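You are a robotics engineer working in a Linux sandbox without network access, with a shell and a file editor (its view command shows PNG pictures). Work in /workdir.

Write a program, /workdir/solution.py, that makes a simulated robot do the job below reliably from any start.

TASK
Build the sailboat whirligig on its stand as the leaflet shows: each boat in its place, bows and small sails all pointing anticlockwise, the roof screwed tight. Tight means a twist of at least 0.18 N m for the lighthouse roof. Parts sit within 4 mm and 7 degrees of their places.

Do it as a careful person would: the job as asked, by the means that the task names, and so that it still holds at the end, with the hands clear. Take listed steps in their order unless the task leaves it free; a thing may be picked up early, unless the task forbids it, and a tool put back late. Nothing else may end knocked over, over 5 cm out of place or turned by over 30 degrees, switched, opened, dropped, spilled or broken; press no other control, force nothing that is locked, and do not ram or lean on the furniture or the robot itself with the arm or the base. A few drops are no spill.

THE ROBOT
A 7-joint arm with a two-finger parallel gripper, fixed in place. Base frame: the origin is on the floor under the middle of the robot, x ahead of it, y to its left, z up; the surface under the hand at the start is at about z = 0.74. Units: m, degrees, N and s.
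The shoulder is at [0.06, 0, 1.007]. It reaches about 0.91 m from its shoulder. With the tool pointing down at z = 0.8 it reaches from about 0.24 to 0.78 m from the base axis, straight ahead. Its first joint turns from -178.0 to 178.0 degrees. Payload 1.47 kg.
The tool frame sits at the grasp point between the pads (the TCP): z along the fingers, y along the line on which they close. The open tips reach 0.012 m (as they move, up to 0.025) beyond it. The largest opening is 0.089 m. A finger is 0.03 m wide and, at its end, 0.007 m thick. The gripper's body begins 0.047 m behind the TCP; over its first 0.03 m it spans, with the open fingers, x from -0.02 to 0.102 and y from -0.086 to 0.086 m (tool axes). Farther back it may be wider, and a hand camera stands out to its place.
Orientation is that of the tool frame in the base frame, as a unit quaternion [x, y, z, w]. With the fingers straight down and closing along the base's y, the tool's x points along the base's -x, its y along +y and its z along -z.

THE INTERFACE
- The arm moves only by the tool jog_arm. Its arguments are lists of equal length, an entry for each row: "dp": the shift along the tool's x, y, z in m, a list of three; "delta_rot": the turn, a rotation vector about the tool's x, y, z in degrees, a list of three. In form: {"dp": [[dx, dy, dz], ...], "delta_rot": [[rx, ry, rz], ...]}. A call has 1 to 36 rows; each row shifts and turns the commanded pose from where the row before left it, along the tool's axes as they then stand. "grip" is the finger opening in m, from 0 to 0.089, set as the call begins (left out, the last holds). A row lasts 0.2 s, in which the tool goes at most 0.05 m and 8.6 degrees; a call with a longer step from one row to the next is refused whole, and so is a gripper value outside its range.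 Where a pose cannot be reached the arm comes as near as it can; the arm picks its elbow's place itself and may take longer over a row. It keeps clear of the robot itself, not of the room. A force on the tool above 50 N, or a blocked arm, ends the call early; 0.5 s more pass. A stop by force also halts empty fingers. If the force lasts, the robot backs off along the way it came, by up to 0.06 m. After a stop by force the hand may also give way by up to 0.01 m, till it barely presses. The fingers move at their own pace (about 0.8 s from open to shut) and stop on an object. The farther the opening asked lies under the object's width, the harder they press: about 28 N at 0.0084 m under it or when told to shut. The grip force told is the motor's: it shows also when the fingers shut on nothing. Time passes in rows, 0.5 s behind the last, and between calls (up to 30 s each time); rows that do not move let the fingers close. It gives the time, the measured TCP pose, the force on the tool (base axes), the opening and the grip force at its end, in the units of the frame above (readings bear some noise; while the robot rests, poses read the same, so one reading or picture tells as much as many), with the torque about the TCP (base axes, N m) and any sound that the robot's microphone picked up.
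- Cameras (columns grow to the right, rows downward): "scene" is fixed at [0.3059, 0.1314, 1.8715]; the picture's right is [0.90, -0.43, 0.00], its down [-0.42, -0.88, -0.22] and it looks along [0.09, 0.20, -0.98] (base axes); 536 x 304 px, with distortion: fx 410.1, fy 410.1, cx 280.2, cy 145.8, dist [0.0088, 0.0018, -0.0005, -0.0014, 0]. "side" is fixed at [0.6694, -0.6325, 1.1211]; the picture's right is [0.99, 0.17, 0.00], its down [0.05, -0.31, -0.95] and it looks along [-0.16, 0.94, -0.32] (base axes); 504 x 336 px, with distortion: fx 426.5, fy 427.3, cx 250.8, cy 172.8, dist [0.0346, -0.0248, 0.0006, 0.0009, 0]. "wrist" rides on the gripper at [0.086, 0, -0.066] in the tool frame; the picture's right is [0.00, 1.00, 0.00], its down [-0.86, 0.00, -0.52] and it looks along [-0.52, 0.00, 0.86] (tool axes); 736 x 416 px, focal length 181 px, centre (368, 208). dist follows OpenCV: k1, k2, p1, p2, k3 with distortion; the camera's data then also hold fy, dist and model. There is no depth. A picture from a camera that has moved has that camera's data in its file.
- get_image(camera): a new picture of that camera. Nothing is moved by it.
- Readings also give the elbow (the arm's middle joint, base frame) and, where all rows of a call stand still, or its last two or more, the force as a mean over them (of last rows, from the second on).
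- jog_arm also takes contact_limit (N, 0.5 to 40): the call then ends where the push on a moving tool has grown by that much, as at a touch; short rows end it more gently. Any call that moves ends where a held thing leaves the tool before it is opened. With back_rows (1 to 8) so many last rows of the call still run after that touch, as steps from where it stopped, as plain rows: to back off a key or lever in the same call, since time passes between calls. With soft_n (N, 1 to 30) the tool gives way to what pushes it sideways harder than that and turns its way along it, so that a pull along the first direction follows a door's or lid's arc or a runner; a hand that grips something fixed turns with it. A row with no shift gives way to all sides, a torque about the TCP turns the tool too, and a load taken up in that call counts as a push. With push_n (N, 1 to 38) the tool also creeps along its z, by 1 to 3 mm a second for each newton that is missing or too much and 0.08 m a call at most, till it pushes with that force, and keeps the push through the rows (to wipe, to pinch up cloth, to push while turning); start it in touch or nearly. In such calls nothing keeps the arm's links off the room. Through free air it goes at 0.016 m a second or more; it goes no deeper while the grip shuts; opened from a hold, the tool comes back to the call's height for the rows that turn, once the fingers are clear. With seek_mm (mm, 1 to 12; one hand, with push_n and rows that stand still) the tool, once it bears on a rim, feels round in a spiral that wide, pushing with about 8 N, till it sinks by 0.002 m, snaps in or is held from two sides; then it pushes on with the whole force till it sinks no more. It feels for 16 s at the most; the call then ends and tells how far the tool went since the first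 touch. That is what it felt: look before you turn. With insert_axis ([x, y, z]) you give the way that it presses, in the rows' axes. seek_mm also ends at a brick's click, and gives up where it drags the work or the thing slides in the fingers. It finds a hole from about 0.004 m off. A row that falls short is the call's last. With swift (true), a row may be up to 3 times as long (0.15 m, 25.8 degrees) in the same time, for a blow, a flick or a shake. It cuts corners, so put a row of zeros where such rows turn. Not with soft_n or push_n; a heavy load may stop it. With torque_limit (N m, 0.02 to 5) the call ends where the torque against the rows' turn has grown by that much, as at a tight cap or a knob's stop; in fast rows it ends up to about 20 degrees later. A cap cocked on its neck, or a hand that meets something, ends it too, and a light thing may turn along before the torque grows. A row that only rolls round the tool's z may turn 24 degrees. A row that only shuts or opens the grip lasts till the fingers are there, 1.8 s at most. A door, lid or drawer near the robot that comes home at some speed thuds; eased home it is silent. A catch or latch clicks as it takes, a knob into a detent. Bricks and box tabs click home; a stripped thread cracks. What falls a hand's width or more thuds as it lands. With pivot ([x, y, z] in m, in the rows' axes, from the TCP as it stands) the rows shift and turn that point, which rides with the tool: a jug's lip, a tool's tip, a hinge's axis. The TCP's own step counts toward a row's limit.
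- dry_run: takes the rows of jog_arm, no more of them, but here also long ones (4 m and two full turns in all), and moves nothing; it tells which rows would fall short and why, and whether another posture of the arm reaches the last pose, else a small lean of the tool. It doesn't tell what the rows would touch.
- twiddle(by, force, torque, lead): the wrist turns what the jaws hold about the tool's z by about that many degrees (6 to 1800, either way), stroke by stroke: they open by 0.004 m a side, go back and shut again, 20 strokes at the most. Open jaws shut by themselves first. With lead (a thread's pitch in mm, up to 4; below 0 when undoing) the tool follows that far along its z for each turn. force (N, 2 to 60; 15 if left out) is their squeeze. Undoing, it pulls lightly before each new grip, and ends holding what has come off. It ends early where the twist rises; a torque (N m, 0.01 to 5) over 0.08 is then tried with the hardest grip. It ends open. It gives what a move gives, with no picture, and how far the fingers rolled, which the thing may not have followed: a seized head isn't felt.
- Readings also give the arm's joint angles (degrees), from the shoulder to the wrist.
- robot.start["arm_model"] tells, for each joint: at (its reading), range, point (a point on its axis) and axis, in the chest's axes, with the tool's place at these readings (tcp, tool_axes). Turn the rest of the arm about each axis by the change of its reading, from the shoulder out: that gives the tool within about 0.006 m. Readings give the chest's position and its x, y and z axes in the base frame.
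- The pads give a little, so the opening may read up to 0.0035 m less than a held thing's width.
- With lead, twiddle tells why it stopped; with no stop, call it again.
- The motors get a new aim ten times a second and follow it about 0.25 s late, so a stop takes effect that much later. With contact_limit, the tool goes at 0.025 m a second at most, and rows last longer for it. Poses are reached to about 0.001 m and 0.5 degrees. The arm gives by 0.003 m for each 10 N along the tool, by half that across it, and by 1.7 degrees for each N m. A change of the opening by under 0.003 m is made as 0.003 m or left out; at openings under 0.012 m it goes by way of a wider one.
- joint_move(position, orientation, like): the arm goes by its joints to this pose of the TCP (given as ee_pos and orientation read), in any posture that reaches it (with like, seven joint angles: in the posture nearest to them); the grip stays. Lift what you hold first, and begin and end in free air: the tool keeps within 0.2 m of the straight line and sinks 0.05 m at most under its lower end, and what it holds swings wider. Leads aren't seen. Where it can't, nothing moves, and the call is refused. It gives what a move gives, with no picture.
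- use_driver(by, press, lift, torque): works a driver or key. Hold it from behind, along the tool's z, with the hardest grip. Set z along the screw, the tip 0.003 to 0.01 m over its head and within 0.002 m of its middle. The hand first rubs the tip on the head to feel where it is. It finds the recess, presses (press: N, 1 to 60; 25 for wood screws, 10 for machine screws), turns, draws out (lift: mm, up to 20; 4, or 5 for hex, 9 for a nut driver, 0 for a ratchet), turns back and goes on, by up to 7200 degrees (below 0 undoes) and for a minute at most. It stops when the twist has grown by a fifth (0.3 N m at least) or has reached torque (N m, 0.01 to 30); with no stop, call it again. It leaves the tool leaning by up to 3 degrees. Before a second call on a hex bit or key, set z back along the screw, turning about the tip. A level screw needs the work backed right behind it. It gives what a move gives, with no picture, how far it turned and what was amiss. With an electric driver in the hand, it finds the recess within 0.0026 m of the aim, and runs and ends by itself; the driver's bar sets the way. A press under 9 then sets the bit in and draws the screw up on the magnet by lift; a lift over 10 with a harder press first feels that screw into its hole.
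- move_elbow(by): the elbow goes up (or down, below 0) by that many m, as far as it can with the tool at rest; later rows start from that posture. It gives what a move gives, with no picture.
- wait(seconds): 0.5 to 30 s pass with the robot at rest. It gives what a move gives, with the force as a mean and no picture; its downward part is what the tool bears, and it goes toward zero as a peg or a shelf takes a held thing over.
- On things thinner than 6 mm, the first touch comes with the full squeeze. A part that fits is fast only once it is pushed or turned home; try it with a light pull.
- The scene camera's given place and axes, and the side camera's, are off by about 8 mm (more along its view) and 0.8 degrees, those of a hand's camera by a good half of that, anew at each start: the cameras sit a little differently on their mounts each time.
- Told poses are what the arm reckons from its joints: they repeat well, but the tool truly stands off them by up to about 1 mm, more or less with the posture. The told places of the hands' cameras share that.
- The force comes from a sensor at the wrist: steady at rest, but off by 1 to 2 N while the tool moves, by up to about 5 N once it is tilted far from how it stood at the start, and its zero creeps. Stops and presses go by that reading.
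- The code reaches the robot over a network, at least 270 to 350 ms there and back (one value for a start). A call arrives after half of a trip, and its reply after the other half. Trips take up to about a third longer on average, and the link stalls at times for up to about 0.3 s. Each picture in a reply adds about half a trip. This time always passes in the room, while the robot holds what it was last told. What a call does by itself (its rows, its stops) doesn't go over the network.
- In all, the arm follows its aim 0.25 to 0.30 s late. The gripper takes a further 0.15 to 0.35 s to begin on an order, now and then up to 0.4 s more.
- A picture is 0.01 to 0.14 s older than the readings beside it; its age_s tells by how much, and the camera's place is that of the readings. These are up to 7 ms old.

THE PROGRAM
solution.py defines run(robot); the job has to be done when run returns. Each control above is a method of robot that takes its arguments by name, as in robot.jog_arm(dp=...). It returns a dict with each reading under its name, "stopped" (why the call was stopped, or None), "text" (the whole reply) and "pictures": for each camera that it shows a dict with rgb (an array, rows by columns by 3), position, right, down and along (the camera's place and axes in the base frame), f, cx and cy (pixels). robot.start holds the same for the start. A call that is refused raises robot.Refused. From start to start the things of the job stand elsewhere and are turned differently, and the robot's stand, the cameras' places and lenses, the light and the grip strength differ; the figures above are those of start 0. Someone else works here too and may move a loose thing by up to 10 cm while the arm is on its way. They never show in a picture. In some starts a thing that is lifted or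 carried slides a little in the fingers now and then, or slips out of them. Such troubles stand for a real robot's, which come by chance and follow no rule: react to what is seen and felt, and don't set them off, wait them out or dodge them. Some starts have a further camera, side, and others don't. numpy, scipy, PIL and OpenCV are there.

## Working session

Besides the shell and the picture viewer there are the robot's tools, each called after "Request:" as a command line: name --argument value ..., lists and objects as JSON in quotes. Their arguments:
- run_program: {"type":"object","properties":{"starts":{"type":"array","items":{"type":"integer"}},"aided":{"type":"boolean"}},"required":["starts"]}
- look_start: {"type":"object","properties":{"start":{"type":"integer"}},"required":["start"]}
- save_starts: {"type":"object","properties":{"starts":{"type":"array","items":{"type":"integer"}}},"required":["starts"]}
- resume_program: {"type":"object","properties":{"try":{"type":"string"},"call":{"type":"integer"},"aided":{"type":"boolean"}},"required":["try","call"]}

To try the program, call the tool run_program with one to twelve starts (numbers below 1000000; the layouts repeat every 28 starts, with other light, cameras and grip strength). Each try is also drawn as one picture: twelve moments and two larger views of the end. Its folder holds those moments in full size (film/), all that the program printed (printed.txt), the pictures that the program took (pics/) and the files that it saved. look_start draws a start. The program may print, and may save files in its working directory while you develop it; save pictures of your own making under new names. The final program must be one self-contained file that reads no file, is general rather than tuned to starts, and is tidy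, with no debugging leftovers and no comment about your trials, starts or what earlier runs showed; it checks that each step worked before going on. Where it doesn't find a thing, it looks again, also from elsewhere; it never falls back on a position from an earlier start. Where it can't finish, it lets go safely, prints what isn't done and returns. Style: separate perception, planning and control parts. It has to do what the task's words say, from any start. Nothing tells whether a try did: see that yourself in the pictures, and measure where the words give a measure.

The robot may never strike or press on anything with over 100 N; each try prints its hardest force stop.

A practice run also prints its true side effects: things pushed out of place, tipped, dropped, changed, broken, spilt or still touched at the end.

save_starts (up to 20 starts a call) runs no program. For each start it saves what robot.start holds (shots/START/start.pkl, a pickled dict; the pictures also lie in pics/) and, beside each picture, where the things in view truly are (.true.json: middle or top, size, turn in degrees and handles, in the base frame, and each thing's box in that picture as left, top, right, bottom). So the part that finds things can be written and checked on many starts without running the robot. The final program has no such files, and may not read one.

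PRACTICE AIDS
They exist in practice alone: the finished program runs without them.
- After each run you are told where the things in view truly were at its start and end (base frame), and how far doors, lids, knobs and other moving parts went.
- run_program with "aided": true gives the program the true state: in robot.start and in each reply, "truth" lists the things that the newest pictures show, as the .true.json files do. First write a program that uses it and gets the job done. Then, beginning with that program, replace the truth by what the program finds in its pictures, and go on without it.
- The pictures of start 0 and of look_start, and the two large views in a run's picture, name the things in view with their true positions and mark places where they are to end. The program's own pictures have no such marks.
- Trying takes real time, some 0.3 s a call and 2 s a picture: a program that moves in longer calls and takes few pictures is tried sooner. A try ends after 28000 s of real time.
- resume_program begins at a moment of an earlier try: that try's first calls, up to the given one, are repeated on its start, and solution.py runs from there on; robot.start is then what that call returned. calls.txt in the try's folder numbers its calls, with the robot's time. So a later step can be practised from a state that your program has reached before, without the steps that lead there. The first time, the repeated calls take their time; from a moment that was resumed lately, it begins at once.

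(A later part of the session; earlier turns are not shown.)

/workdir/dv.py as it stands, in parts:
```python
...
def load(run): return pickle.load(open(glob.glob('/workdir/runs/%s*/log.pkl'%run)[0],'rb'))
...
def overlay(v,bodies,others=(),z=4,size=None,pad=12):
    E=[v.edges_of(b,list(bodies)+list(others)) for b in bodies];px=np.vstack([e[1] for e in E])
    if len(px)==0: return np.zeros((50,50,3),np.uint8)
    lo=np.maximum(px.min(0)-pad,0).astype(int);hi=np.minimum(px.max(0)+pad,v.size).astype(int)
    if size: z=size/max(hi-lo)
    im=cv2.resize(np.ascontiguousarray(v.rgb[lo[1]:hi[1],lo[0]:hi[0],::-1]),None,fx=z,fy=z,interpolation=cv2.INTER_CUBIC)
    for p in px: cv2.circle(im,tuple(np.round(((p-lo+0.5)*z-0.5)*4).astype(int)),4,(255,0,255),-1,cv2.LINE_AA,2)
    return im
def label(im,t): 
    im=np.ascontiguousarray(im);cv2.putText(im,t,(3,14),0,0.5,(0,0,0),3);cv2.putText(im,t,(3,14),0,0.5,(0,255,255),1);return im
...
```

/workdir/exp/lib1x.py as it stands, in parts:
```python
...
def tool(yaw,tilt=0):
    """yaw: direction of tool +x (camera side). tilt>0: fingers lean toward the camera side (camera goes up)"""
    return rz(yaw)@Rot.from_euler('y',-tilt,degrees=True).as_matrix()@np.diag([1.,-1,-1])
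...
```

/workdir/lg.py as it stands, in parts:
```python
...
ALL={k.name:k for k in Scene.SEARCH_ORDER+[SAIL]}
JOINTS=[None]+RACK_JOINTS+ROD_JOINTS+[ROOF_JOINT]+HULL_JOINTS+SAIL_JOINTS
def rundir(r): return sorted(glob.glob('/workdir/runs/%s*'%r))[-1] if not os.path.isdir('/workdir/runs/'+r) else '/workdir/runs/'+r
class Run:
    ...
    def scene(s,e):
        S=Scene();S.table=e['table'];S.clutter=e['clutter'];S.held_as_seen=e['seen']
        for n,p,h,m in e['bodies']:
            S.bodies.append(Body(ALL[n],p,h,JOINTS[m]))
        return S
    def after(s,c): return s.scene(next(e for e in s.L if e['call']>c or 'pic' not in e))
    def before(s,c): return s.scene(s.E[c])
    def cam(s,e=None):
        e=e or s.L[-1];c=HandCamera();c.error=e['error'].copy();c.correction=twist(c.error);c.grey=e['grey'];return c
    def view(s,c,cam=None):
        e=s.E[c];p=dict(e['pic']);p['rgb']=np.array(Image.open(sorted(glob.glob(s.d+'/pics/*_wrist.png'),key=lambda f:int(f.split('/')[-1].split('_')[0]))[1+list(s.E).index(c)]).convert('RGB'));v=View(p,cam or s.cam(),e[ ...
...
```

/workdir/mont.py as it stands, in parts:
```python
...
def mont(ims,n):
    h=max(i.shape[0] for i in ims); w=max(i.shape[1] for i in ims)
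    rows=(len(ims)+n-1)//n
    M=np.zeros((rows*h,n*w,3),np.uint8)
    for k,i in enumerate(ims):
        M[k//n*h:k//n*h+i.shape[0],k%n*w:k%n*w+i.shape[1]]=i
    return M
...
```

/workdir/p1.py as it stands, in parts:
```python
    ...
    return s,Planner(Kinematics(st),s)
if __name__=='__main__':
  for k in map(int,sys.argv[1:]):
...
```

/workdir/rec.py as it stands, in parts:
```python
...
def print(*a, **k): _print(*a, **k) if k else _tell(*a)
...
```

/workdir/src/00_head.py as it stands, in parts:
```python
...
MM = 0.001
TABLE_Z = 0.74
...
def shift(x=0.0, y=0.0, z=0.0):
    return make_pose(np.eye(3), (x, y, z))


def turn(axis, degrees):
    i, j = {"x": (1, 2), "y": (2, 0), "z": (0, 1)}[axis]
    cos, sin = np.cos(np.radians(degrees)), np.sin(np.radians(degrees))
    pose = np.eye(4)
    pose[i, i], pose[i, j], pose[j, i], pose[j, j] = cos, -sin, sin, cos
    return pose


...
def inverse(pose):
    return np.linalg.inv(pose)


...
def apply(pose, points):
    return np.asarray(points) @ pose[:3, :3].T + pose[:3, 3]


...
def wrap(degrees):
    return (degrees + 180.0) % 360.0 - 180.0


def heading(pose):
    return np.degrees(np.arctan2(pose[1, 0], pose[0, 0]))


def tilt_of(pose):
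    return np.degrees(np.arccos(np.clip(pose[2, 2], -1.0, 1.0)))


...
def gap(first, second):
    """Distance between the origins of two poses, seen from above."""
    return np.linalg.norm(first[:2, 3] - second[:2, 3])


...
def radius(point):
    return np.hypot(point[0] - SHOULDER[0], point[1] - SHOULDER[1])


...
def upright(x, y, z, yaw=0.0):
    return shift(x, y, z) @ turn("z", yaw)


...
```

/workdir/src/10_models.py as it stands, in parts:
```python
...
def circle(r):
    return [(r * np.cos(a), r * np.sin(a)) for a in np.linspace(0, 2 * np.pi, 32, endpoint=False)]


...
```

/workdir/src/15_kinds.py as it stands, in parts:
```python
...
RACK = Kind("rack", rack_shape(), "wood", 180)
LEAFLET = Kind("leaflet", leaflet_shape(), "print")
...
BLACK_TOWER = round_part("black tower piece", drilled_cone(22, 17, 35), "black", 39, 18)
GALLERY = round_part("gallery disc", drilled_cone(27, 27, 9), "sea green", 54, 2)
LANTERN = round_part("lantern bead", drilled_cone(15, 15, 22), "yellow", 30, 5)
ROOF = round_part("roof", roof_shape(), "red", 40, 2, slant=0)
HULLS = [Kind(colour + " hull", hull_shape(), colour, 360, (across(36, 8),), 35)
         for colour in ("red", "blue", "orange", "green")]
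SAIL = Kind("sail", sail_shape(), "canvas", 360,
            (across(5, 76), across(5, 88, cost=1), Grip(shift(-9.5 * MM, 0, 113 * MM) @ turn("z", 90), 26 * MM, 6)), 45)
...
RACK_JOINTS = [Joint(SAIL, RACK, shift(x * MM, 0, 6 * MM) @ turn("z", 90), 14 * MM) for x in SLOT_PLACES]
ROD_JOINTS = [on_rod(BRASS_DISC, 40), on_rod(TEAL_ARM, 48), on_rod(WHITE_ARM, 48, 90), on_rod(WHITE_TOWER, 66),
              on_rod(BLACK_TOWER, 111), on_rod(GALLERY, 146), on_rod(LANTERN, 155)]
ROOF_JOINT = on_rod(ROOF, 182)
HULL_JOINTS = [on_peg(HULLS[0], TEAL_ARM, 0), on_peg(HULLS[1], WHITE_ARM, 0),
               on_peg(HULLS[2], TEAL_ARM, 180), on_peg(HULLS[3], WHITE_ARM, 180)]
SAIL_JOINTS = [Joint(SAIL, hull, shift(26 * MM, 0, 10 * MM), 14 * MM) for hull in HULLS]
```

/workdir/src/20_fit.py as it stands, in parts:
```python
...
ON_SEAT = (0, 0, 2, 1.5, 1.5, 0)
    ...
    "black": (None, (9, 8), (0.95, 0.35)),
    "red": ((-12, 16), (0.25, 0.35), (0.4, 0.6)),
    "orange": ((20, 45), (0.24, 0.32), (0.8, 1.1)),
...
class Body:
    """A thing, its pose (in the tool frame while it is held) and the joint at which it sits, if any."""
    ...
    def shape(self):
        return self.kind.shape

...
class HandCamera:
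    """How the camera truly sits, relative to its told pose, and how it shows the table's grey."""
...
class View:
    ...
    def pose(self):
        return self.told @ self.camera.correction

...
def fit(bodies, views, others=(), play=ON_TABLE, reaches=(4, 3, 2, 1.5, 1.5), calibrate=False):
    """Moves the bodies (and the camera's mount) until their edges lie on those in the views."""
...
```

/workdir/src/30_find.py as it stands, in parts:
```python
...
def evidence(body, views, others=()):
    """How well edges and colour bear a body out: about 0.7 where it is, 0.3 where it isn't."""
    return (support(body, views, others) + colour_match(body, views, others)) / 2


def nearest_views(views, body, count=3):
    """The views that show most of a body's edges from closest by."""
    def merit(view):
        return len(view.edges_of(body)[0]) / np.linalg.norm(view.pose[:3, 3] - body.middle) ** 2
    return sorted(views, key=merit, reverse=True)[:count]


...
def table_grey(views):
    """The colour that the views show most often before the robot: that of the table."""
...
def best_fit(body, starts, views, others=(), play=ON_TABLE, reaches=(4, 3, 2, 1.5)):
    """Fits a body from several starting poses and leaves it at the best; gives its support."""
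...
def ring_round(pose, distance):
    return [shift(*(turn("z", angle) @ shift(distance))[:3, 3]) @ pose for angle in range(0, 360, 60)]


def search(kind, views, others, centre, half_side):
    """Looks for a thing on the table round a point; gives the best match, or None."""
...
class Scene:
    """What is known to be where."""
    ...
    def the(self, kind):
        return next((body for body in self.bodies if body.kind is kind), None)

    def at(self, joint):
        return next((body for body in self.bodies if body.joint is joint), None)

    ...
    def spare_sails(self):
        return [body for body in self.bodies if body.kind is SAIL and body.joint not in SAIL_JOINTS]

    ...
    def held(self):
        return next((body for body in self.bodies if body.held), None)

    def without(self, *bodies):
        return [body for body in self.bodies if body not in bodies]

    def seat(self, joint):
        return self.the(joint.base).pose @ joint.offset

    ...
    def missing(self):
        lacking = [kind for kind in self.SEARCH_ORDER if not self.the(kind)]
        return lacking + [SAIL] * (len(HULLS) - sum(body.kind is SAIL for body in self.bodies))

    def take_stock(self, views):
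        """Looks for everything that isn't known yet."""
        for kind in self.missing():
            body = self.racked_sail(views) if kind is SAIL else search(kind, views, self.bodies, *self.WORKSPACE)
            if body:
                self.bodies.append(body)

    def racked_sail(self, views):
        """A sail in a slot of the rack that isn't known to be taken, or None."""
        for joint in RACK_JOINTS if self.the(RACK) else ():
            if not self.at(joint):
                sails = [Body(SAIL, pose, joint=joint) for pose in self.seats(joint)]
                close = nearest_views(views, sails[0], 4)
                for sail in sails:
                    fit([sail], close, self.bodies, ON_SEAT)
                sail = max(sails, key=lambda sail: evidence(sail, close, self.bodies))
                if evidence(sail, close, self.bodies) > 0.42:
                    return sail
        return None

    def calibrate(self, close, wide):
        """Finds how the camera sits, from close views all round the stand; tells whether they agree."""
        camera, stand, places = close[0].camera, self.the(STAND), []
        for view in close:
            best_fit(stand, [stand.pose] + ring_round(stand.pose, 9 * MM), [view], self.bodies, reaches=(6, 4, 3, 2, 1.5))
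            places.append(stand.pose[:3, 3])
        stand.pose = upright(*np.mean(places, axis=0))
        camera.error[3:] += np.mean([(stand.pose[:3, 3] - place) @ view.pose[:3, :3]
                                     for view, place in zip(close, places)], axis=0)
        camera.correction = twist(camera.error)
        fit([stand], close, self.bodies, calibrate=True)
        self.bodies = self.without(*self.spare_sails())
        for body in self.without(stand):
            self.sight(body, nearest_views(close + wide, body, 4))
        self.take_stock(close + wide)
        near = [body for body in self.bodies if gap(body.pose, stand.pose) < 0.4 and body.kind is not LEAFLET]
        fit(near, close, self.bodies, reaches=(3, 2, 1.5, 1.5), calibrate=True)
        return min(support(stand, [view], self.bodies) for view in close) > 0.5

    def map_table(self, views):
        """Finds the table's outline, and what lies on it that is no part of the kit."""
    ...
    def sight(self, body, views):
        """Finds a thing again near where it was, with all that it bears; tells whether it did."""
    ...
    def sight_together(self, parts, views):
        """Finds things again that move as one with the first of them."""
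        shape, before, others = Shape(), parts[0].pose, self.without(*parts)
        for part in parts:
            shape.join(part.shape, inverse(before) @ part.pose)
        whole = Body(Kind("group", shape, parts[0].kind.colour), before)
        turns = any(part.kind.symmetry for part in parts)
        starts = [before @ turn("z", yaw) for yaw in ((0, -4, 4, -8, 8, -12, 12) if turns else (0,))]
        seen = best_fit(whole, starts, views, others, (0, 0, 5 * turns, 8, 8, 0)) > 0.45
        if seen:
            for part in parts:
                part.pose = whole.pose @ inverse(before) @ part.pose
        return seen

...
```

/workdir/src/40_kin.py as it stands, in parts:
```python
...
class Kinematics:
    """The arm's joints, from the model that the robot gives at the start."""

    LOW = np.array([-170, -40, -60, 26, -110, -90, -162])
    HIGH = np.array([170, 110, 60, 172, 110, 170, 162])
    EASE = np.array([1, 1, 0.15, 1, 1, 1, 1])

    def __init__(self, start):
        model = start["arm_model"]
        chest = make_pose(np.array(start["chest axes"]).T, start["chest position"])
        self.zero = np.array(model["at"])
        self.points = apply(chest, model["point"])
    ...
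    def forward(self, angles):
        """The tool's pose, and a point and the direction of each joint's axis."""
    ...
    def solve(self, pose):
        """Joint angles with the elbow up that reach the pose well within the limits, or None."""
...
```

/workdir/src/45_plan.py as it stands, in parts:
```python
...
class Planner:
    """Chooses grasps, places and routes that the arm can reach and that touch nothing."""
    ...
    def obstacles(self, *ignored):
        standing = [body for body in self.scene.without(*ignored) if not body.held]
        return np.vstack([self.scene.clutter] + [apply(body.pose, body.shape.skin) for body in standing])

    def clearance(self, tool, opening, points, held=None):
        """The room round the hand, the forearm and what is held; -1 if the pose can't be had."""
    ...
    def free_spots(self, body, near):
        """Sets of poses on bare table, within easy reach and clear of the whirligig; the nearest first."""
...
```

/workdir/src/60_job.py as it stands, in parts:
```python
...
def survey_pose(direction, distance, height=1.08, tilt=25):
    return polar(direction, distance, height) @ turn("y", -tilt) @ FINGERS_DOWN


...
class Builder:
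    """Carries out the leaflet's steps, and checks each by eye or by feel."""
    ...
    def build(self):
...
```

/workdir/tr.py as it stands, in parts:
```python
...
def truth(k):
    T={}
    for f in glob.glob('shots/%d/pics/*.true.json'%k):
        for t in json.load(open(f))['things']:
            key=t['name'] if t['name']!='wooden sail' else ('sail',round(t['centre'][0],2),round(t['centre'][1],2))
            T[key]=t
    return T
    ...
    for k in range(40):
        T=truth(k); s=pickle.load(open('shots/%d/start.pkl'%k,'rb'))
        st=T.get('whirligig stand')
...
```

```bash
cd /workdir && awk '$1>=148 && $1<=158' runs/020_start3/trace.txt | cut -c1-220; awk '$1>=432 && $1<=451' runs/020_start5/trace.txt | cut -c1-220; for r in 1 2 3 4 5 6; do grep -h "seize" runs/020_start$r/trace.txt | awk -v r=$r '{printf "%s ", $0; print ""}' | grep -c True; done; cat > q2.py <<'E'
from lg import *
ims=[]
for r,c in (('020_start3',156),('020_start5',439),('020_start5',442),('020_start6',279)):
    R=Run(r)
    c=min(R.E,key=lambda k:abs(k-c))
    v=R.view(c);S=R.after(c)
    b=S.held or R.before(c).the(BLACK_TOWER)
    ims.append(label(overlay(v,[b],S.bodies,size=500,pad=40),str(c)))
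cv2.imwrite('v/a.png',mont(ims,4))
E
python3 q2.py
```

```text
 149  376.8  sight stand True [-0.5  0.1  0. ] [ 0.   0.  -0.1] 0.53 0.57
 149  376.8  mounted white tower piece -0.8 yaw -8.3
 152  387.4  sight black tower piece True [ 2.3 -1.7  0. ] [0. 0. 0.] 0.79 0.71
 154  392.6   ! ['out of reach, approached as far as the arm can: row 5 (row 5: the arm is stretched; short by 0.01 m and 0.0 degrees)']
 155  392.6  sight black tower piece True [-0.1 -0.1  0. ] [ 0.  0. -0.] 0.68 0.70
 157  397.2 Trouble: the jaws didn't shut well on the black tower piece.
 434 1163.9  sight rack True [0.3 0.  0. ] [ 0.  0. -0.] 0.93 0.94
 434 1163.9  closely sail [-0.2  0.1  0. ] [0.  0.  0.3] 0.86
 434 1163.9  sight sail True [ 0.1  0.2 -0. ] [0.  0.  0.3] 0.86 0.48
 437 1169.6  sight rack True [-0.2 -0.3 -0. ] [0.  0.  0.1] 0.94 0.93
 437 1169.6  closely sail [-0.1 -0.1 -0. ] [ 0.   0.  -0.3] 0.81
 437 1169.6  sight sail True [-0.1 -0.4 -0. ] [ 0.   0.  -0.2] 0.81 0.44
 439 1172.3  seize sail True off [-0.1  0.6  0.3] [-0.3  0.1  0.3] bias [0.5 0.3 1.3] [ 0.   1.1 -0. ] w 0.0047 tilt 0 [ 70  12  20 125  -6  45 -51]
 442 1180.7    true held wooden sail [ 0.9 -0.6 -0.3] 0
 442 1180.7  sight stand False [0. 0. 0.] [0. 0. 0.] 0.65 0.61
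 442 1180.7  closely blue hull [-5.2 -0.9  0. ] [-0.   0.  -0.4] 0.90
 442 1180.7  held True [ 4.3  0.4 -0.6] [ 0.   1.3 -0. ] free [ 3.3 -0.  -0.8] [ 0.   0.8 -0. ] 0.81 [ 49  -7   8 127   1  60 -12]
 446 1192.7  down taps 2 [10.7  1.2] F [0.7, 1.2, 0.9]
 446 1192.7  let go [1.4 0.4 0.8] [ 0.2 -0.1 -0.1] F [0.7, 1.2, 0.9]
 450 1198.8  sight stand True [-0.8 -1.2  0. ] [ 0.   0.  -0.4] 0.42 0.56
 450 1198.8  mounted sail 14.9 yaw 70.8
 450 1198.8 Trouble: the sail hasn't gone all the way down.
18
22
19
16
18
14
```

View /workdir/v/a.png

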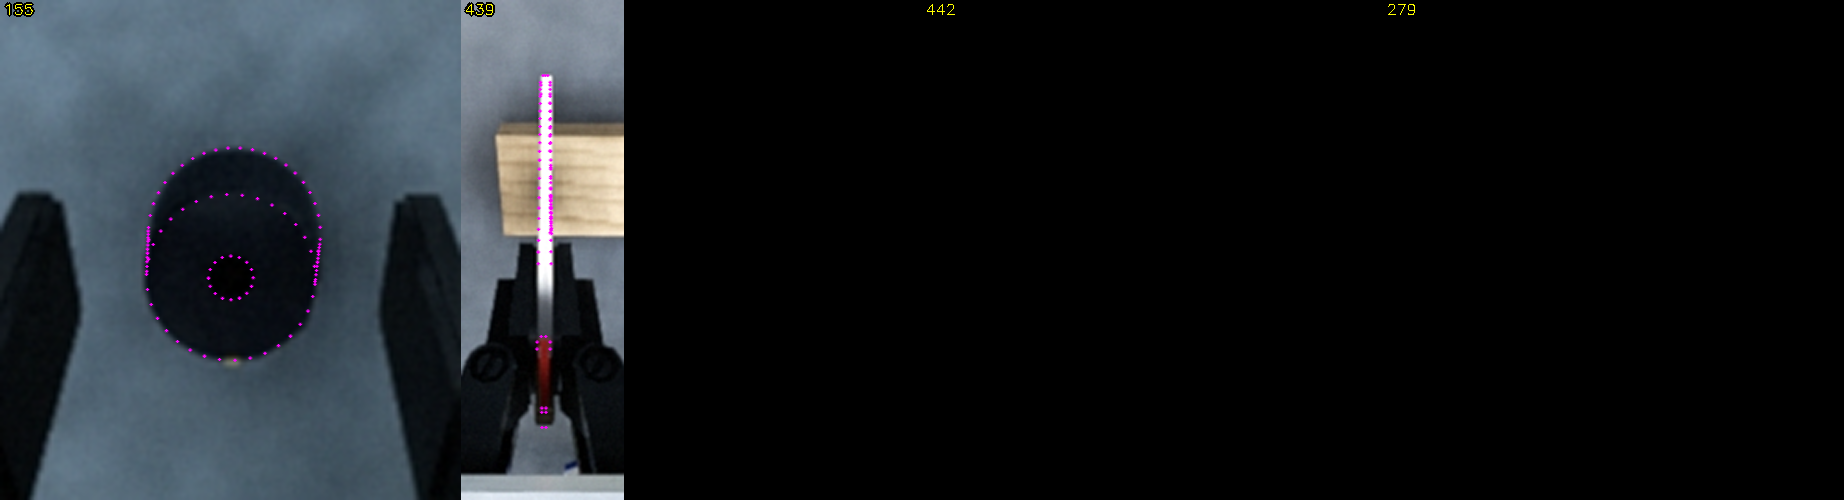

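```bash
cd /workdir && grep -h "out of reach" runs/0{19,20}*/trace.txt | cut -c1-200; cat > q2.py <<'E'
from lg import *
R=Run('020_start3')
K=Kinematics(pickle.load(open('shots/3/start.pkl','rb')))
for c in (152,155):
    v=R.view(c);print(v.tool,radius(v.tool[:3,3]),180-tilt_of(v.tool),K.solve(v.tool))
    S=R.after(c);b=S.the(BLACK_TOWER) or R.before(c).the(BLACK_TOWER);print(inverse(b.pose)@v.tool)
print(pickle.load(open('shots/3/start.pkl','rb'))['arm_model'])
E
python3 q2.py; grep -h "seize" runs/020*/trace.txt | sed 's/.*tilt/tilt/' | awk '{print}' | tr -d '[]' | awk '$6<60' | head -30
```

```text
 304  817.3   ! ['out of reach, approached as far as the arm can: row 3 (row 3: the arm is stretched; short by 0.011 m and 0.0 degrees)']
 154  392.6   ! ['out of reach, approached as far as the arm can: row 5 (row 5: the arm is stretched; short by 0.01 m and 0.0 degrees)']
[[ 0.625  -0.706   0.3331  0.7039]
 [-0.6227 -0.7082 -0.3327 -0.5207]
 [ 0.4708  0.0005 -0.8822  0.8458]
 [ 0.      0.      0.      1.    ]] 0.8280784227671053 28.087427745772573 [-38.2711  71.7052  -0.1019  34.4783  -4.2261  45.9437   8.8017]
[[ 0.625  -0.706   0.3331 -0.0043]
 [-0.6227 -0.7082 -0.3327  0.0018]
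 [ 0.4708  0.0005 -0.8822  0.1058]
 [ 0.      0.      0.      1.    ]]
[[ 0.6218 -0.7099  0.3309  0.7071]
 [-0.6265 -0.7043 -0.3337 -0.5216]
 [ 0.47    0.0002 -0.8827  0.8066]
 [ 0.      0.      0.      1.    ]] 0.8311158149733266 28.032441802604637 [-38.14    79.2792  -0.1281  26.8723  -4.4468  46.0322   9.3762]
[[ 0.6218 -0.7099  0.3309 -0.001 ]
 [-0.6265 -0.7043 -0.3337  0.001 ]
 [ 0.47    0.0002 -0.8827  0.0666]
 [ 0.      0.      0.      1.    ]]
{'at': [-35.87, -4.77, 2.29, 117.75, 0.2, 66.98, 146.23], 'range': [[-175.0, 175.0], [-116.0, 118.0], [-175.0, 175.0], [-3.0, 181.0], [-175.0, 175.0], [-95.0, 178.0], [-175.0, 175.0]], 'point': [[0.06, 0.0, 0.0], [0.06, 0.0, 0.0], [0.0403, 0.0143, 0.292], [0.0838, -0.0147, 0.2963], [0.3716, -0.206, 0.2339], [0.3716, -0.206, 0.2339], [0.4349, -0.2482, 0.137]], 'axis': [[0.0, 0.0, 1.0], [0.586, 0.8103, 0.0], [-0.0674, 0.0487, 0.9965], [0.5533, 0.833, -0.0033], [0.7661, -0.5104, -0.3906], [0.5544, 0.8322, -0.0001], [0.0003, -0.0004, -1.0]], 'slides': [False, False, False, False, False, False, False], 'tcp': [0.4349, -0.2483, -0.0128], 'tool_axes': [[-1.0, -0.0017, -0.0003], [-0.0017, 1.0, -0.0004], [0.0003, -0.0004, -1.0]]}
tilt 10 -21  62 -13  55  14  55  -3
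tilt 35 -50  82  -4  23  40  72  89
tilt 0 -56  60  -8  57   8  63  67
tilt 35 -32  71 -13  52  12  24   3
tilt 10  44  54 -19  57  10  80 -37
tilt 10  13  67  19  51 -18  54  -1
tilt 20  52  70  14  45   7  60 -76
tilt 10 -42  71 -16  40  18  60 -14
tilt 10  29  57  15  48 -15  66  13
```

```bash
cd /workdir && cat > q2.py <<'E'
from lg import *
K=Kinematics(pickle.load(open('shots/3/start.pkl','rb')))
for q in range(10,46,4):
    t,p,a=K.forward(np.array([0,60,0,q,0,50,0.]));print(q,np.linalg.norm(p[4]-p[0]).round(4),end='; ')
E
python3 q2.py; awk '$1>=300 && $1<=312' runs/019_start9/trace.txt runs/020_start[1-6]/trace.txt | grep -A4 -B2 "out of reach" | cut -c1-200
```

```text
10 0.6447; 14 0.6468; 18 0.6482; 22 0.6488; 26 0.6485; 30 0.6475; 34 0.6458; 38 0.6432; 42 0.6399; 
```

```bash
cd /workdir && cat > sv.py <<'E'
# replay survey + calibration of recorded runs and compare with the truth
from lg import *
import time
from multiprocessing import Pool
def kind_of(name):
    for k in ALL.values():
        w=k.name.split()
        if all(x in name.split() for x in w): return k
def true_bodies(T):
    B=[]
    for t in T:
        k=kind_of(t['name'])
        if k is None: continue
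        p=upright(*t['centre'],t['yaw'])@shift(*-k.shape.middle);B.append(Body(k,p))
    return B
def replay(r):
    R=Run(r);cam=HandCamera();S=Scene()
    cs=list(R.E);n=0
    wide=[];close=[]
    for c in cs:
        st=R.E[c]['stack']
        if 'calibrate' in st: close.append(R.view(c,cam))
        elif 'survey' in st and not close: wide.append(R.view(c,cam))
        else: break
    cam.grey=table_grey(wide);S.take_stock(wide)
    ok=S.calibrate(close[:4],wide);S.map_table(wide)
    T={}
    for c in cs[:len(wide)+4]:
        for t in R.E[c]['truth']: T[t['name'],tuple(t['centre'])]=t
    return R,S,wide,close,true_bodies(T.values()),ok
def one(r):
    t0=time.time();R,S,wide,close,B,ok=replay(r);out=[]
    for b in S.bodies:
        t=min([t for t in B if t.kind is b.kind],key=lambda t:gap(t.pose,b.pose),default=None)
        if t is None: continue
        d=gap(t.pose,b.pose)/MM;a=abs(wrap((heading(b.pose)-heading(t.pose))*360/(b.kind.symmetry or 1e9)))*(b.kind.symmetry/360)
        if d>2.5 or a>1.5: out.append('%s %.1f %.1f'%(b.kind.name,d,a))
    return '%s %s %d miss %s %s T%.0f'%(r,ok,len(wide),[k.name for k in S.missing()],out,time.time()-t0)
if __name__=='__main__':
    rs=sys.argv[1:] or [os.path.basename(d) for d in sorted(glob.glob('runs/019*')+glob.glob('runs/02*'))]
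    with Pool(2) as p:
        for o in p.imap(one,rs): print(o,flush=True)
E
export OMP_NUM_THREADS=1 OPENBLAS_NUM_THREADS=1; time python3 sv.py 020_start{1,2,3,4,5,6} 019_start{0,9,11,14}
```

```text
020_start1 True 11 miss [] [] T39
020_start2 True 11 miss [] ['orange hull 2.7 0.4', 'lantern bead 2.7 0.0'] T37
020_start3 True 11 miss [] ['lantern bead 2.6 0.0', 'black tower piece 3.1 0.0', 'sail 4.9 0.0', 'sail 7.2 0.2'] T33
020_start4 True 11 miss [] ['red hull 1.0 1.7', 'orange hull 8.0 0.1', 'green hull 3.4 1.3', 'white tower piece 2.8 0.0', 'sail 2.7 0.3', 'sail 2.7 0.6'] T32
020_start5 True 11 miss [] ['sail 2.8 0.8', 'sail 2.9 0.4', 'sail 3.3 0.6', 'sail 3.7 1.1'] T39
020_start6 True 11 miss [] ['orange hull 2.6 3.1', 'gallery disc 3.2 0.0', 'black tower piece 5.4 0.0', 'sail 8.6 3.0', 'sail 8.1 7.4', 'sail 12.1 2.1'] T37
019_start0 True 11 miss [] ['blue hull 3.6 1.0', 'gallery disc 3.2 0.0', 'lantern bead 3.4 0.0', 'sail 1.7 1.6', 'sail 2.6 0.4', 'sail 7.8 2.4'] T36
019_start9 True 11 miss [] ['sail 3.0 0.7', 'sail 3.0 0.5', 'sail 1.8 1.7'] T36
019_start11 True 11 miss [] ['gallery disc 3.3 0.0', 'sail 4.1 1.2', 'sail 2.8 0.5', 'sail 2.8 0.0'] T35
019_start14 True 11 miss [] ['green hull 3.5 0.2', 'lantern bead 3.0 0.0'] T34
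real	3m0.308s
user	5m54.832s
sys	0m0.921s
```

```bash
cd /workdir && python3 - <<'E'
s=open('src/30_find.py').read()
old=s[s.index('    def racked_sail'):s.index('    def calibrate')]
new='''    def seated_part(self, kind, views):
        """A part of a kind that is seen at a joint which isn't known to be taken, or None."""
        for joint in JOINTS:
            base = self.the(joint.base)
            if joint.kind is kind and base and not self.at(joint) and (base.joint or not base.kind.grips):
                seats = self.seats(joint)[:2 if joint.base is RACK else 1]
                probes = [Body(kind, seat) for seat in seats]
                close = nearest_views(views, probes[0], 4)
                for probe in probes:
                    fit([probe], close, self.bodies, ON_SEAT)
                merits = [evidence(probe, close, self.bodies) for probe in probes]
                if max(merits) > 0.42:
                    return Body(kind, seats[np.argmax(merits)], joint=joint)
        return None

'''
s=s.replace(old,new)
s=s.replace('''            body = self.racked_sail(views) if kind is SAIL else search(kind, views, self.bodies, *self.WORKSPACE)
            if body:
                self.bodies.append(body)
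''','''            body = self.seated_part(kind, views) if kind is SAIL else search(kind, views, self.bodies, *self.WORKSPACE)
            if body:
                self.bodies.append(body)
''')
s=s.replace('''        self.bodies = self.without(*self.spare_sails())
        for body in self.without(stand):
            self.sight(body, nearest_views(close + wide, body, 4))
        self.take_stock(close + wide)
        near = [body for body in self.bodies if gap(body.pose, stand.pose) < 0.4 and body.kind is not LEAFLET]
        fit(near, close, self.bodies, reaches=(3, 2, 1.5, 1.5), calibrate=True)
''','''        for body in self.without(stand, *self.spare_sails()):
            self.sight(body, nearest_views(close + wide, body, 4))
        self.bodies = self.without(*self.spare_sails())
        self.take_stock(close + wide)
        near = [body for body in self.without(*self.spare_sails())
                if gap(body.pose, stand.pose) < 0.4 and body.kind not in (LEAFLET, RACK)]
        fit(near, close, self.bodies, reaches=(3, 2, 1.5, 1.5), calibrate=True)
''')
old=s[s.index('        starts = [before @ turn("z", yaw) for yaw in ((0, -4'):s.index('        if seen:\n')]
new='''        play = (0, 0, 5 * turns, 8, 8, 0)
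        merit = best_fit(whole, [before], views, others, play)
        if merit < 0.75:
            starts = [whole.pose] + ring_round(before, 5 * MM) + ring_round(before @ turn("z", 0), 11 * MM)
            starts += [before @ turn("z", yaw) for yaw in (-4, 4, -8, 8, -12, 12) if turns]
            merit = best_fit(whole, starts, views, others, play)
        seen = merit > 0.45
'''.replace('before @ turn("z", 0)','before')
s=s.replace(old,new)
open('src/30_find.py','w').write(s)
s=open('src/15_kinds.py').read()
s+='JOINTS = RACK_JOINTS + ROD_JOINTS + [ROOF_JOINT] + HULL_JOINTS + SAIL_JOINTS\n'
open('src/15_kinds.py','w').write(s)
s=open('src/20_fit.py').read()
s=s.replace('''    "red": ((-12, 16), (0.25, 0.35), (0.4, 0.6)),''','''    "red": ((-12, 16), (0.25, 0.35), (0.3, 0.5)),''')
for c in ('green','sea green','teal','blue'):
    import re
    s=re.sub(r'("%s": .*)\(0\.5, 0\.7\)'%c,r'\1(0.25, 0.45)',s)
open('src/20_fit.py','w').write(s)
s=open('src/40_kin.py').read()
s=s.replace('-60, 26, -110','-60, 40, -110')
open('src/40_kin.py','w').write(s)
E
sed -i 's/^JOINTS=\[None\]/LJ=[None]/; s/JOINTS\[m\]/LJ[m]/' lg.py
export OMP_NUM_THREADS=1 OPENBLAS_NUM_THREADS=1; time python3 sv.py 020_start{1,2,3,4,5,6} 019_start{0,9,11,14}; cat p2.py | head -50
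```

```text
020_start1 True 11 miss [] [] T60
020_start2 True 11 miss [] ['orange hull 2.7 0.4', 'lantern bead 2.7 0.0'] T64
020_start3 True 11 miss [] ['lantern bead 2.6 0.0', 'black tower piece 3.1 0.0', 'sail 2.7 0.7', 'sail 3.5 0.7', 'sail 3.2 0.7', 'sail 4.0 0.7'] T65
020_start4 True 11 miss [] ['red hull 1.0 1.7', 'orange hull 7.1 0.2', 'green hull 3.4 1.4', 'white tower piece 5.8 0.0'] T61
020_start5 True 11 miss [] ['sail 3.5 0.6', 'sail 2.8 0.6', 'sail 3.5 0.6', 'sail 3.7 0.6'] T66
020_start6 True 11 miss [] ['orange hull 2.6 3.1', 'gallery disc 3.1 0.0', 'black tower piece 5.4 0.0'] T68
019_start0 True 11 miss [] ['blue hull 3.4 0.9', 'gallery disc 2.9 0.0', 'lantern bead 3.0 0.0'] T67
019_start9 True 11 miss [] ['sail 2.9 0.1', 'sail 2.8 0.1', 'sail 2.8 0.1'] T65
019_start11 True 11 miss [] ['gallery disc 3.3 0.0', 'sail 3.1 0.1', 'sail 2.6 0.1'] T49
019_start14 True 11 miss [] ['green hull 3.5 0.2', 'lantern bead 3.0 0.0', 'sail 2.8 0.2'] T52
from p1 import *
for k in map(int,sys.argv[1:]):
    s,P=getscene(k);stand=s.the(STAND);t0=time.time();y=P.cross_heading();t1=time.time();stand.pose=upright(*stand.pose[:3,3],y)
    print(k,'r %.2f'%radius(stand.pose[:3,3]),y-bearing(stand.pose[:3,3]),[q.name for q in P.in_the_way()],t1-t0,time.time()-t1)
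    g=P.fitting(s.the(TEAL_ARM),ROD_JOINTS[1]);t0=time.time();r=P.route(upright(*stand.pose[:2,3],0.97)@FINGERS_DOWN,shift(z=0.06)@g.tool,0.04);print(len(r),time.time()-t0)
real	5m10.634s
user	10m7.474s
sys	0m1.236s
```

```bash
cd /workdir && cat tr.py; cat > fk.py <<'E'
# planning-only rehearsal on true layouts
from sv import *
import tr
R0=Run('020_start4');TABLE=R0.L[-1]['table']
class FakeArm:
    def __init__(s,b): s.b=b;s.tool=survey_pose(0,0.42);s.opening=0.088;s.camera=HandCamera();s.angles=np.zeros(7)
    def move(s,poses,step=0):
        for p in poses:
            if s.b.kinematics.solve(p) is None: s.b.notes.append('unreach r%.2f z%.2f'%(radius(p[:3,3]),p[2,3]));break
        s.tool=poses[-1]
    def rise(s,h): s.move([shift(z=h)@s.tool])
    def feel(s,p,*a,**k): s.move([p]);return False
    def set_jaws(s,o): s.opening=o if o>s.b.width or not s.b.width else s.b.width
    def raise_elbow(s): pass
    def look(s):
        v=type('V',(),{})();v.tool=s.tool;return v
    def work_down(s,h): s.move([shift(z=h-s.tool[2,3])@s.tool])
    def screw(s,t): return True
class FakeScene(Scene):
    def sight(s,b,v): return True
    def sight_seat(s,j,v): return s.seat(j)
    def sight_held(s,v): return True
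    def sight_mounted(s,b,v): return -0.005 if b.kind is ROOF else 0
    def pose_in_hand(s,st,v): return 1,st[0]
def scene_of(k):
    T=list(tr.truth(k).values());S=FakeScene();B=true_bodies(T);S.table=TABLE
    sails=[b for b in B if b.kind is SAIL];S.bodies=[b for b in B if b.kind is not SAIL]
    c=np.mean([b.pose[:3,3] for b in sails],0);S.bodies.append(Body(RACK,upright(c[0],c[1],TABLE_Z,heading(sails[0].pose)-90)))
    S.bodies+=[Body(SAIL,S.seat(j),joint=j) for j in RACK_JOINTS]
    for b in S.bodies:
        if b.kind is not SAIL: b.pose[2,3]=TABLE_Z
    return S,len(sails)
def builder(k):
    b=Builder.__new__(Builder);b.notes=[];b.scene,n=scene_of(k);b.width=0
    b.kinematics=Kinematics(pickle.load(open('shots/%d/start.pkl'%k,'rb')));b.planner=Planner(b.kinematics,b.scene);b.arm=FakeArm(b)
    if n!=4: b.notes.append('sails %d'%n)
    if not b.scene.the(ROOF):
        r=Body(ROOF,upright(0,0,TABLE_Z));r.pose=next(b.planner.free_spots(r,np.array([.4,-.3])))[0];b.scene.bodies.append(r)
    b.take_up_posture=lambda:None;b.survey=lambda:None;b.calibrate=lambda v:None
    def attempt(step,*a):
        try: step(*a)
        except Trouble as t: b.notes.append(str(t))
    b.attempt=attempt
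    rel=b.relocate
    def relocate(body): b.notes.append('reloc '+body.kind.name);rel(body)
    b.relocate=relocate
    sz=b.scene.seize
    def seize(body,view,hold):
        t=180-tilt_of(view.tool)
        if t>25 or b.width==0.026: b.notes.append('%s t%.0f%s'%(body.kind.name[:7],t,'E'*(b.width==0.026)))
        return sz(body,view,hold)
    b.scene.seize=seize
    return b
def go(k):
    t0=time.time();b=builder(k)
    try: b.build()
    except Exception as e: b.notes.append('EXC '+repr(e))
    return '%d %s T%.0f'%(k,b.notes,time.time()-t0)
if __name__=='__main__':
    with Pool(2) as p:
        for o in p.imap(go,[int(a) for a in sys.argv[1:]] or range(28)): print(o,flush=True)
E
export OMP_NUM_THREADS=1 OPENBLAS_NUM_THREADS=1; time python3 fk.py 2>&1 | cut -c1-300
```

```text
import json,glob,pickle,numpy as np
def truth(k):
    T={}
    for f in glob.glob('shots/%d/pics/*.true.json'%k):
        for t in json.load(open(f))['things']:
            key=t['name'] if t['name']!='wooden sail' else ('sail',round(t['centre'][0],2),round(t['centre'][1],2))
            T[key]=t
    return T
if __name__=='__main__':
    names=set()
    for k in range(40):
        T=truth(k); s=pickle.load(open('shots/%d/start.pkl'%k,'rb'))
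        st=T.get('whirligig stand')
        ch=s['chest position']
        rs={n:np.hypot(t['centre'][0]-0.06,t['centre'][1]) for n,t in T.items()}
        print(k,len(T),list(s['pictures']),'ee',s['ee_pos'],np.round(s['orientation'],2),'chest',ch,'stand',st and st['centre'],st and round(rs['whirligig stand'],2),'r',round(min(rs.values()),2),round(max(rs.values()),2),max(rs,key=rs.get), 'z',st and st['foot_top_z'])
        names|={n for n in T if isinstance(n,str)}
    print(names)
    for k in range(40):
        T=truth(k)
        for n,t in T.items():
            if 'roof' in n: print(t); break
        else: continue
        break
0 ['the leaflet is nowhere to be seen', 'reloc black tower piece', 'black t t28', 'there is no clear way for the hand'] T17
1 ['the leaflet is nowhere to be seen', 'reloc green hull', "the green hull can't be taken up where it lies"] T19
2 ['the leaflet is nowhere to be seen', 'reloc brass disc', 'reloc black tower piece'] T17
3 ['the leaflet is nowhere to be seen', 'reloc black tower piece', 'black t t35', 'green h t35'] T16
4 ['the leaflet is nowhere to be seen'] T18
5 ['the leaflet is nowhere to be seen', 'reloc teal arm', 'reloc red hull', "the red hull can't be taken up where it lies"] T10
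6 ['the leaflet is nowhere to be seen', 'reloc white tower piece', "the white tower piece can't be taken up where it lies"] T11
7 ['the leaflet is nowhere to be seen', 'reloc black tower piece', "the black tower piece can't be taken up where it lies", 'reloc blue hull', "the blue hull can't be taken up where it lies", 'reloc orange hull', "the orange hull can't be taken up where it lies", 'reloc green hull', "the green hull 
8 ['the leaflet is nowhere to be seen', 'reloc green hull', "the green hull can't be taken up where it lies", 'there is no clear way for the hand', 'there is no clear way for the hand', 'there is no clear way for the hand', 'there is no clear way for the hand'] T13
9 ['the leaflet is nowhere to be seen', 'reloc brass disc', 'brass d t28', 'sail t28'] T27
10 ['the leaflet is nowhere to be seen'] T12
11 ['the leaflet is nowhere to be seen', 'reloc brass disc', 'reloc red hull', "the red hull can't be taken up where it lies", 'reloc orange hull', 'reloc orange hull', "the orange hull can't be brought to its place"] T18
12 ['the leaflet is nowhere to be seen', 'reloc orange hull', "the orange hull can't be taken up where it lies", 'sail t28', 'there is no clear way for the hand', 'there is no clear way for the hand', 'there is no clear way for the hand'] T20
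13 ['the leaflet is nowhere to be seen', 'reloc brass disc', 'sail t42', 'unreach r0.70 z0.99'] T20
14 ['the leaflet is nowhere to be seen', 'reloc red hull', "the red hull can't be taken up where it lies"] T14
15 ['the leaflet is nowhere to be seen', 'there is no clear way for the hand', 'reloc green hull', "the green hull can't be taken up where it lies", 'there is no clear way for the hand', 'there is no clear way for the hand', 'there is no clear way for the hand', 'there is no clear way for the hand']
16 ['the leaflet is nowhere to be seen', 'reloc black tower piece', 'black t t35', 'unreach r0.23 z0.99'] T14
17 ['the leaflet is nowhere to be seen', 'reloc red hull', "the red hull can't be taken up where it lies", 'reloc orange hull', "the orange hull can't be taken up where it lies", 'sail t28', 'reloc sail', 'reloc sail', "the sail can't be brought to its place"] T15
18 ['the leaflet is nowhere to be seen', 'reloc lantern bead', 'reloc orange hull', "the orange hull can't be taken up where it lies", 'reloc green hull', 'reloc green hull', "the green hull can't be brought to its place"] T16
19 ['the leaflet is nowhere to be seen'] T14
20 ['the leaflet is nowhere to be seen', 'reloc gallery disc', 'reloc lantern bead', 'lantern t28'] T23
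21 ['the leaflet is nowhere to be seen', 'reloc brass disc', 'brass d t35', 'reloc teal arm', 'teal ar t35', 'reloc orange hull', "the orange hull can't be taken up where it lies"] T22
22 ['the leaflet is nowhere to be seen', 'reloc black tower piece', 'black t t35'] T18
23 ['the leaflet is nowhere to be seen', 'reloc orange hull', 'reloc orange hull', "the orange hull can't be brought to its place", 'green h t35'] T16
24 ['the leaflet is nowhere to be seen', 'reloc lantern bead', 'red hul t28', 'reloc green hull', "the green hull can't be taken up where it lies", 'sail t35'] T26
25 ['the leaflet is nowhere to be seen', 'reloc black tower piece', "the black tower piece can't be taken up where it lies"] T13
26 ['the leaflet is nowhere to be seen', 'reloc white tower piece', "the white tower piece can't be taken up where it lies", 'reloc red hull', 'reloc red hull', "the red hull can't be brought to its place"] T10
27 ['the leaflet is nowhere to be seen', 'reloc black tower piece', 'black t t28', 'reloc red hull', "the red hull can't be taken up where it lies", 'sail t28'] T12
real	4m6.361s
user	7m54.800s
sys	0m1.416s
```

```bash
cd /workdir && sed -i 's/^    for b in S.bodies:$/    S.bodies.append(Body(LEAFLET,upright(1.5,0,TABLE_Z)))\n    for b in S.bodies:/' fk.py && export OMP_NUM_THREADS=1 OPENBLAS_NUM_THREADS=1; time python3 fk.py 2>&1 | cut -c1-300
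```

```text
0 ['reloc black tower piece', 'black t t28'] T24
1 ['reloc green hull', "the green hull can't be taken up where it lies"] T21
2 ['reloc brass disc', 'reloc black tower piece'] T15
3 ['reloc green hull', 'reloc black tower piece', 'black t t35'] T15
4 ['unreach r0.24 z0.98'] T13
5 ['reloc red hull', 'reloc teal arm'] T15
6 [] T18
7 ['reloc green hull', 'reloc blue hull', "the blue hull can't be taken up where it lies", 'sail t28'] T22
8 ['reloc green hull'] T12
9 ['reloc brass disc', 'brass d t28', 'sail t28'] T21
10 ['reloc orange hull', 'there is no clear way for the hand', 'there is no clear way for the hand', 'there is no clear way for the hand', 'there is no clear way for the hand', 'there is no clear way for the hand', 'there is no clear way for the hand', 'there is no clear way for the hand', "EXC Trou
11 ['reloc white tower piece', 'reloc brass disc', 'sail t28'] T16
12 ['sail t28'] T19
13 ['reloc brass disc', 'sail t42', 'unreach r0.68 z0.98'] T21
14 [] T13
15 ['reloc green hull'] T17
16 ['reloc black tower piece', 'black t t35', 'unreach r0.27 z0.98'] T20
17 ['reloc red hull', 'reloc orange hull', 'sail t28'] T23
18 ['reloc lantern bead', 'red hul t28', 'sail t35', 'unreach r0.73 z0.99'] T22
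19 ['reloc gallery disc'] T16
20 ['reloc gallery disc', 'reloc lantern bead', 'lantern t28'] T24
21 ['reloc brass disc', 'brass d t35', 'reloc teal arm', 'teal ar t35', 'there is no clear way for the hand', 'there is no clear way for the hand', 'there is no clear way for the hand', 'there is no clear way for the hand', 'there is no clear way for the hand'] T30
22 ['reloc black tower piece', 'black t t35'] T22
23 ['sail t28'] T25
24 ['reloc lantern bead', 'reloc green hull', "the green hull can't be taken up where it lies"] T35
25 ['reloc black tower piece'] T18
26 [] T24
27 ['reloc red hull', 'reloc black tower piece', 'black t t28', 'sail t28'] T25
real	5m11.240s
user	10m1.315s
sys	0m1.193s
```

```bash
cd /workdir && cat > top.py <<'E'
from fk import *
def top(S,extra=()):
    im=np.full((700,560,3),255,np.uint8);f=lambda p:np.c_[280-p[:,1]*380,600-p[:,0]*560*380/560*1.0].astype(np.int32)
    f=lambda p:np.c_[400-p[:,1]*500,520-p[:,0]*500].astype(np.int32);im=np.full((600,800,3),255,np.uint8)
    cv2.polylines(im,[f(S.table)],True,(0,0,0))
    C=dict(red=(0,0,255),blue=(255,0,0),orange=(0,140,255),green=(0,180,0),teal=(160,160,0),white=(200,200,200),black=(0,0,0),wood=(120,180,220),canvas=(255,0,255),brass=(40,140,170),yellow=(0,220,220),print=(230,230,230))
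    for b in sorted(S.bodies,key=lambda b:b.pose[2,3]):
        if b.held: continue
        for c in b.shape.corners: cv2.fillConvexPoly(im,cv2.convexHull(f(apply(b.pose,c))),C.get(b.kind.colour,(80,120,60)))
    for r in (0.3,0.5,0.7,0.8): cv2.circle(im,(400,490),int(r*500),(200,200,255))
    for t in extra: cv2.drawMarker(im,tuple(f(t[None,:3,3])[0].tolist()),(0,0,255))
    return im
E
cat > q2.py <<'E'
from top import *
ims=[]
for k in (1,7,24,10,21):
    b=builder(k);b.attempt=lambda step,*a:step(*a)
    try: b.build()
    except Trouble as e:
        import traceback;print(k,e,[f.name for f in traceback.extract_tb(e.__traceback__)],b.arm.tool[:3,3],radius(b.arm.tool[:3,3]),b.planner.clearance(b.arm.tool,b.arm.opening,b.planner.obstacles(),b.scene.held),b.scene.held and b.scene.held.kind.name)
        print([(q.kind.name,round(radius(q.middle),3)) for q in b.scene.bodies if q.kind in HULLS])
    ims.append(label(top(b.scene,[b.arm.tool]),str(k)))
cv2.imwrite('v/a.png',mont(ims,2))
E
python3 q2.py
```

```text
1 the green hull can't be taken up where it lies ['<module>', 'build', '<lambda>', 'mount', 'fetch', 'relocate', 'relocate'] [ 0.3596 -0.0552  0.8904] 0.3046898665220994 0.04 None
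[('red hull', np.float64(0.604)), ('blue hull', np.float64(0.46)), ('orange hull', np.float64(0.375)), ('green hull', np.float64(0.754))]
7 the blue hull can't be taken up where it lies ['<module>', 'build', '<lambda>', 'mount', 'fetch', 'relocate', 'relocate'] [0.589  0.2397 0.8934] 0.5807960010275267 0.04 None
[('red hull', np.float64(0.549)), ('blue hull', np.float64(0.791)), ('orange hull', np.float64(0.306)), ('green hull', np.float64(0.65))]
24 the green hull can't be taken up where it lies ['<module>', 'build', '<lambda>', 'mount', 'fetch', 'relocate', 'relocate'] [ 0.2576 -0.1179  0.9008] 0.23010083739510392 0.04 None
[('red hull', np.float64(0.435)), ('blue hull', np.float64(0.277)), ('orange hull', np.float64(0.24)), ('green hull', np.float64(0.753))]
10 there is no clear way for the hand ['<module>', 'build', '<lambda>', 'mount', 'height_on_seat', 'look_from', 'travel'] [0.4929 0.2044 0.872 ] 0.47875176902450084 0.02075235398733122 None
[('red hull', np.float64(0.595)), ('blue hull', np.float64(0.468)), ('orange hull', np.float64(0.646)), ('green hull', np.float64(0.694))]
21 there is no clear way for the hand ['<module>', 'build', '<lambda>', 'mount', 'insert', 'line_up', 'look_from', 'travel'] [ 0.501  -0.0089  0.8346] 0.4410893092579637 0.04 blue hull
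[('red hull', np.float64(0.65)), ('blue hull', np.float64(0.045)), ('orange hull', np.float64(0.519)), ('green hull', np.float64(0.531))]
```

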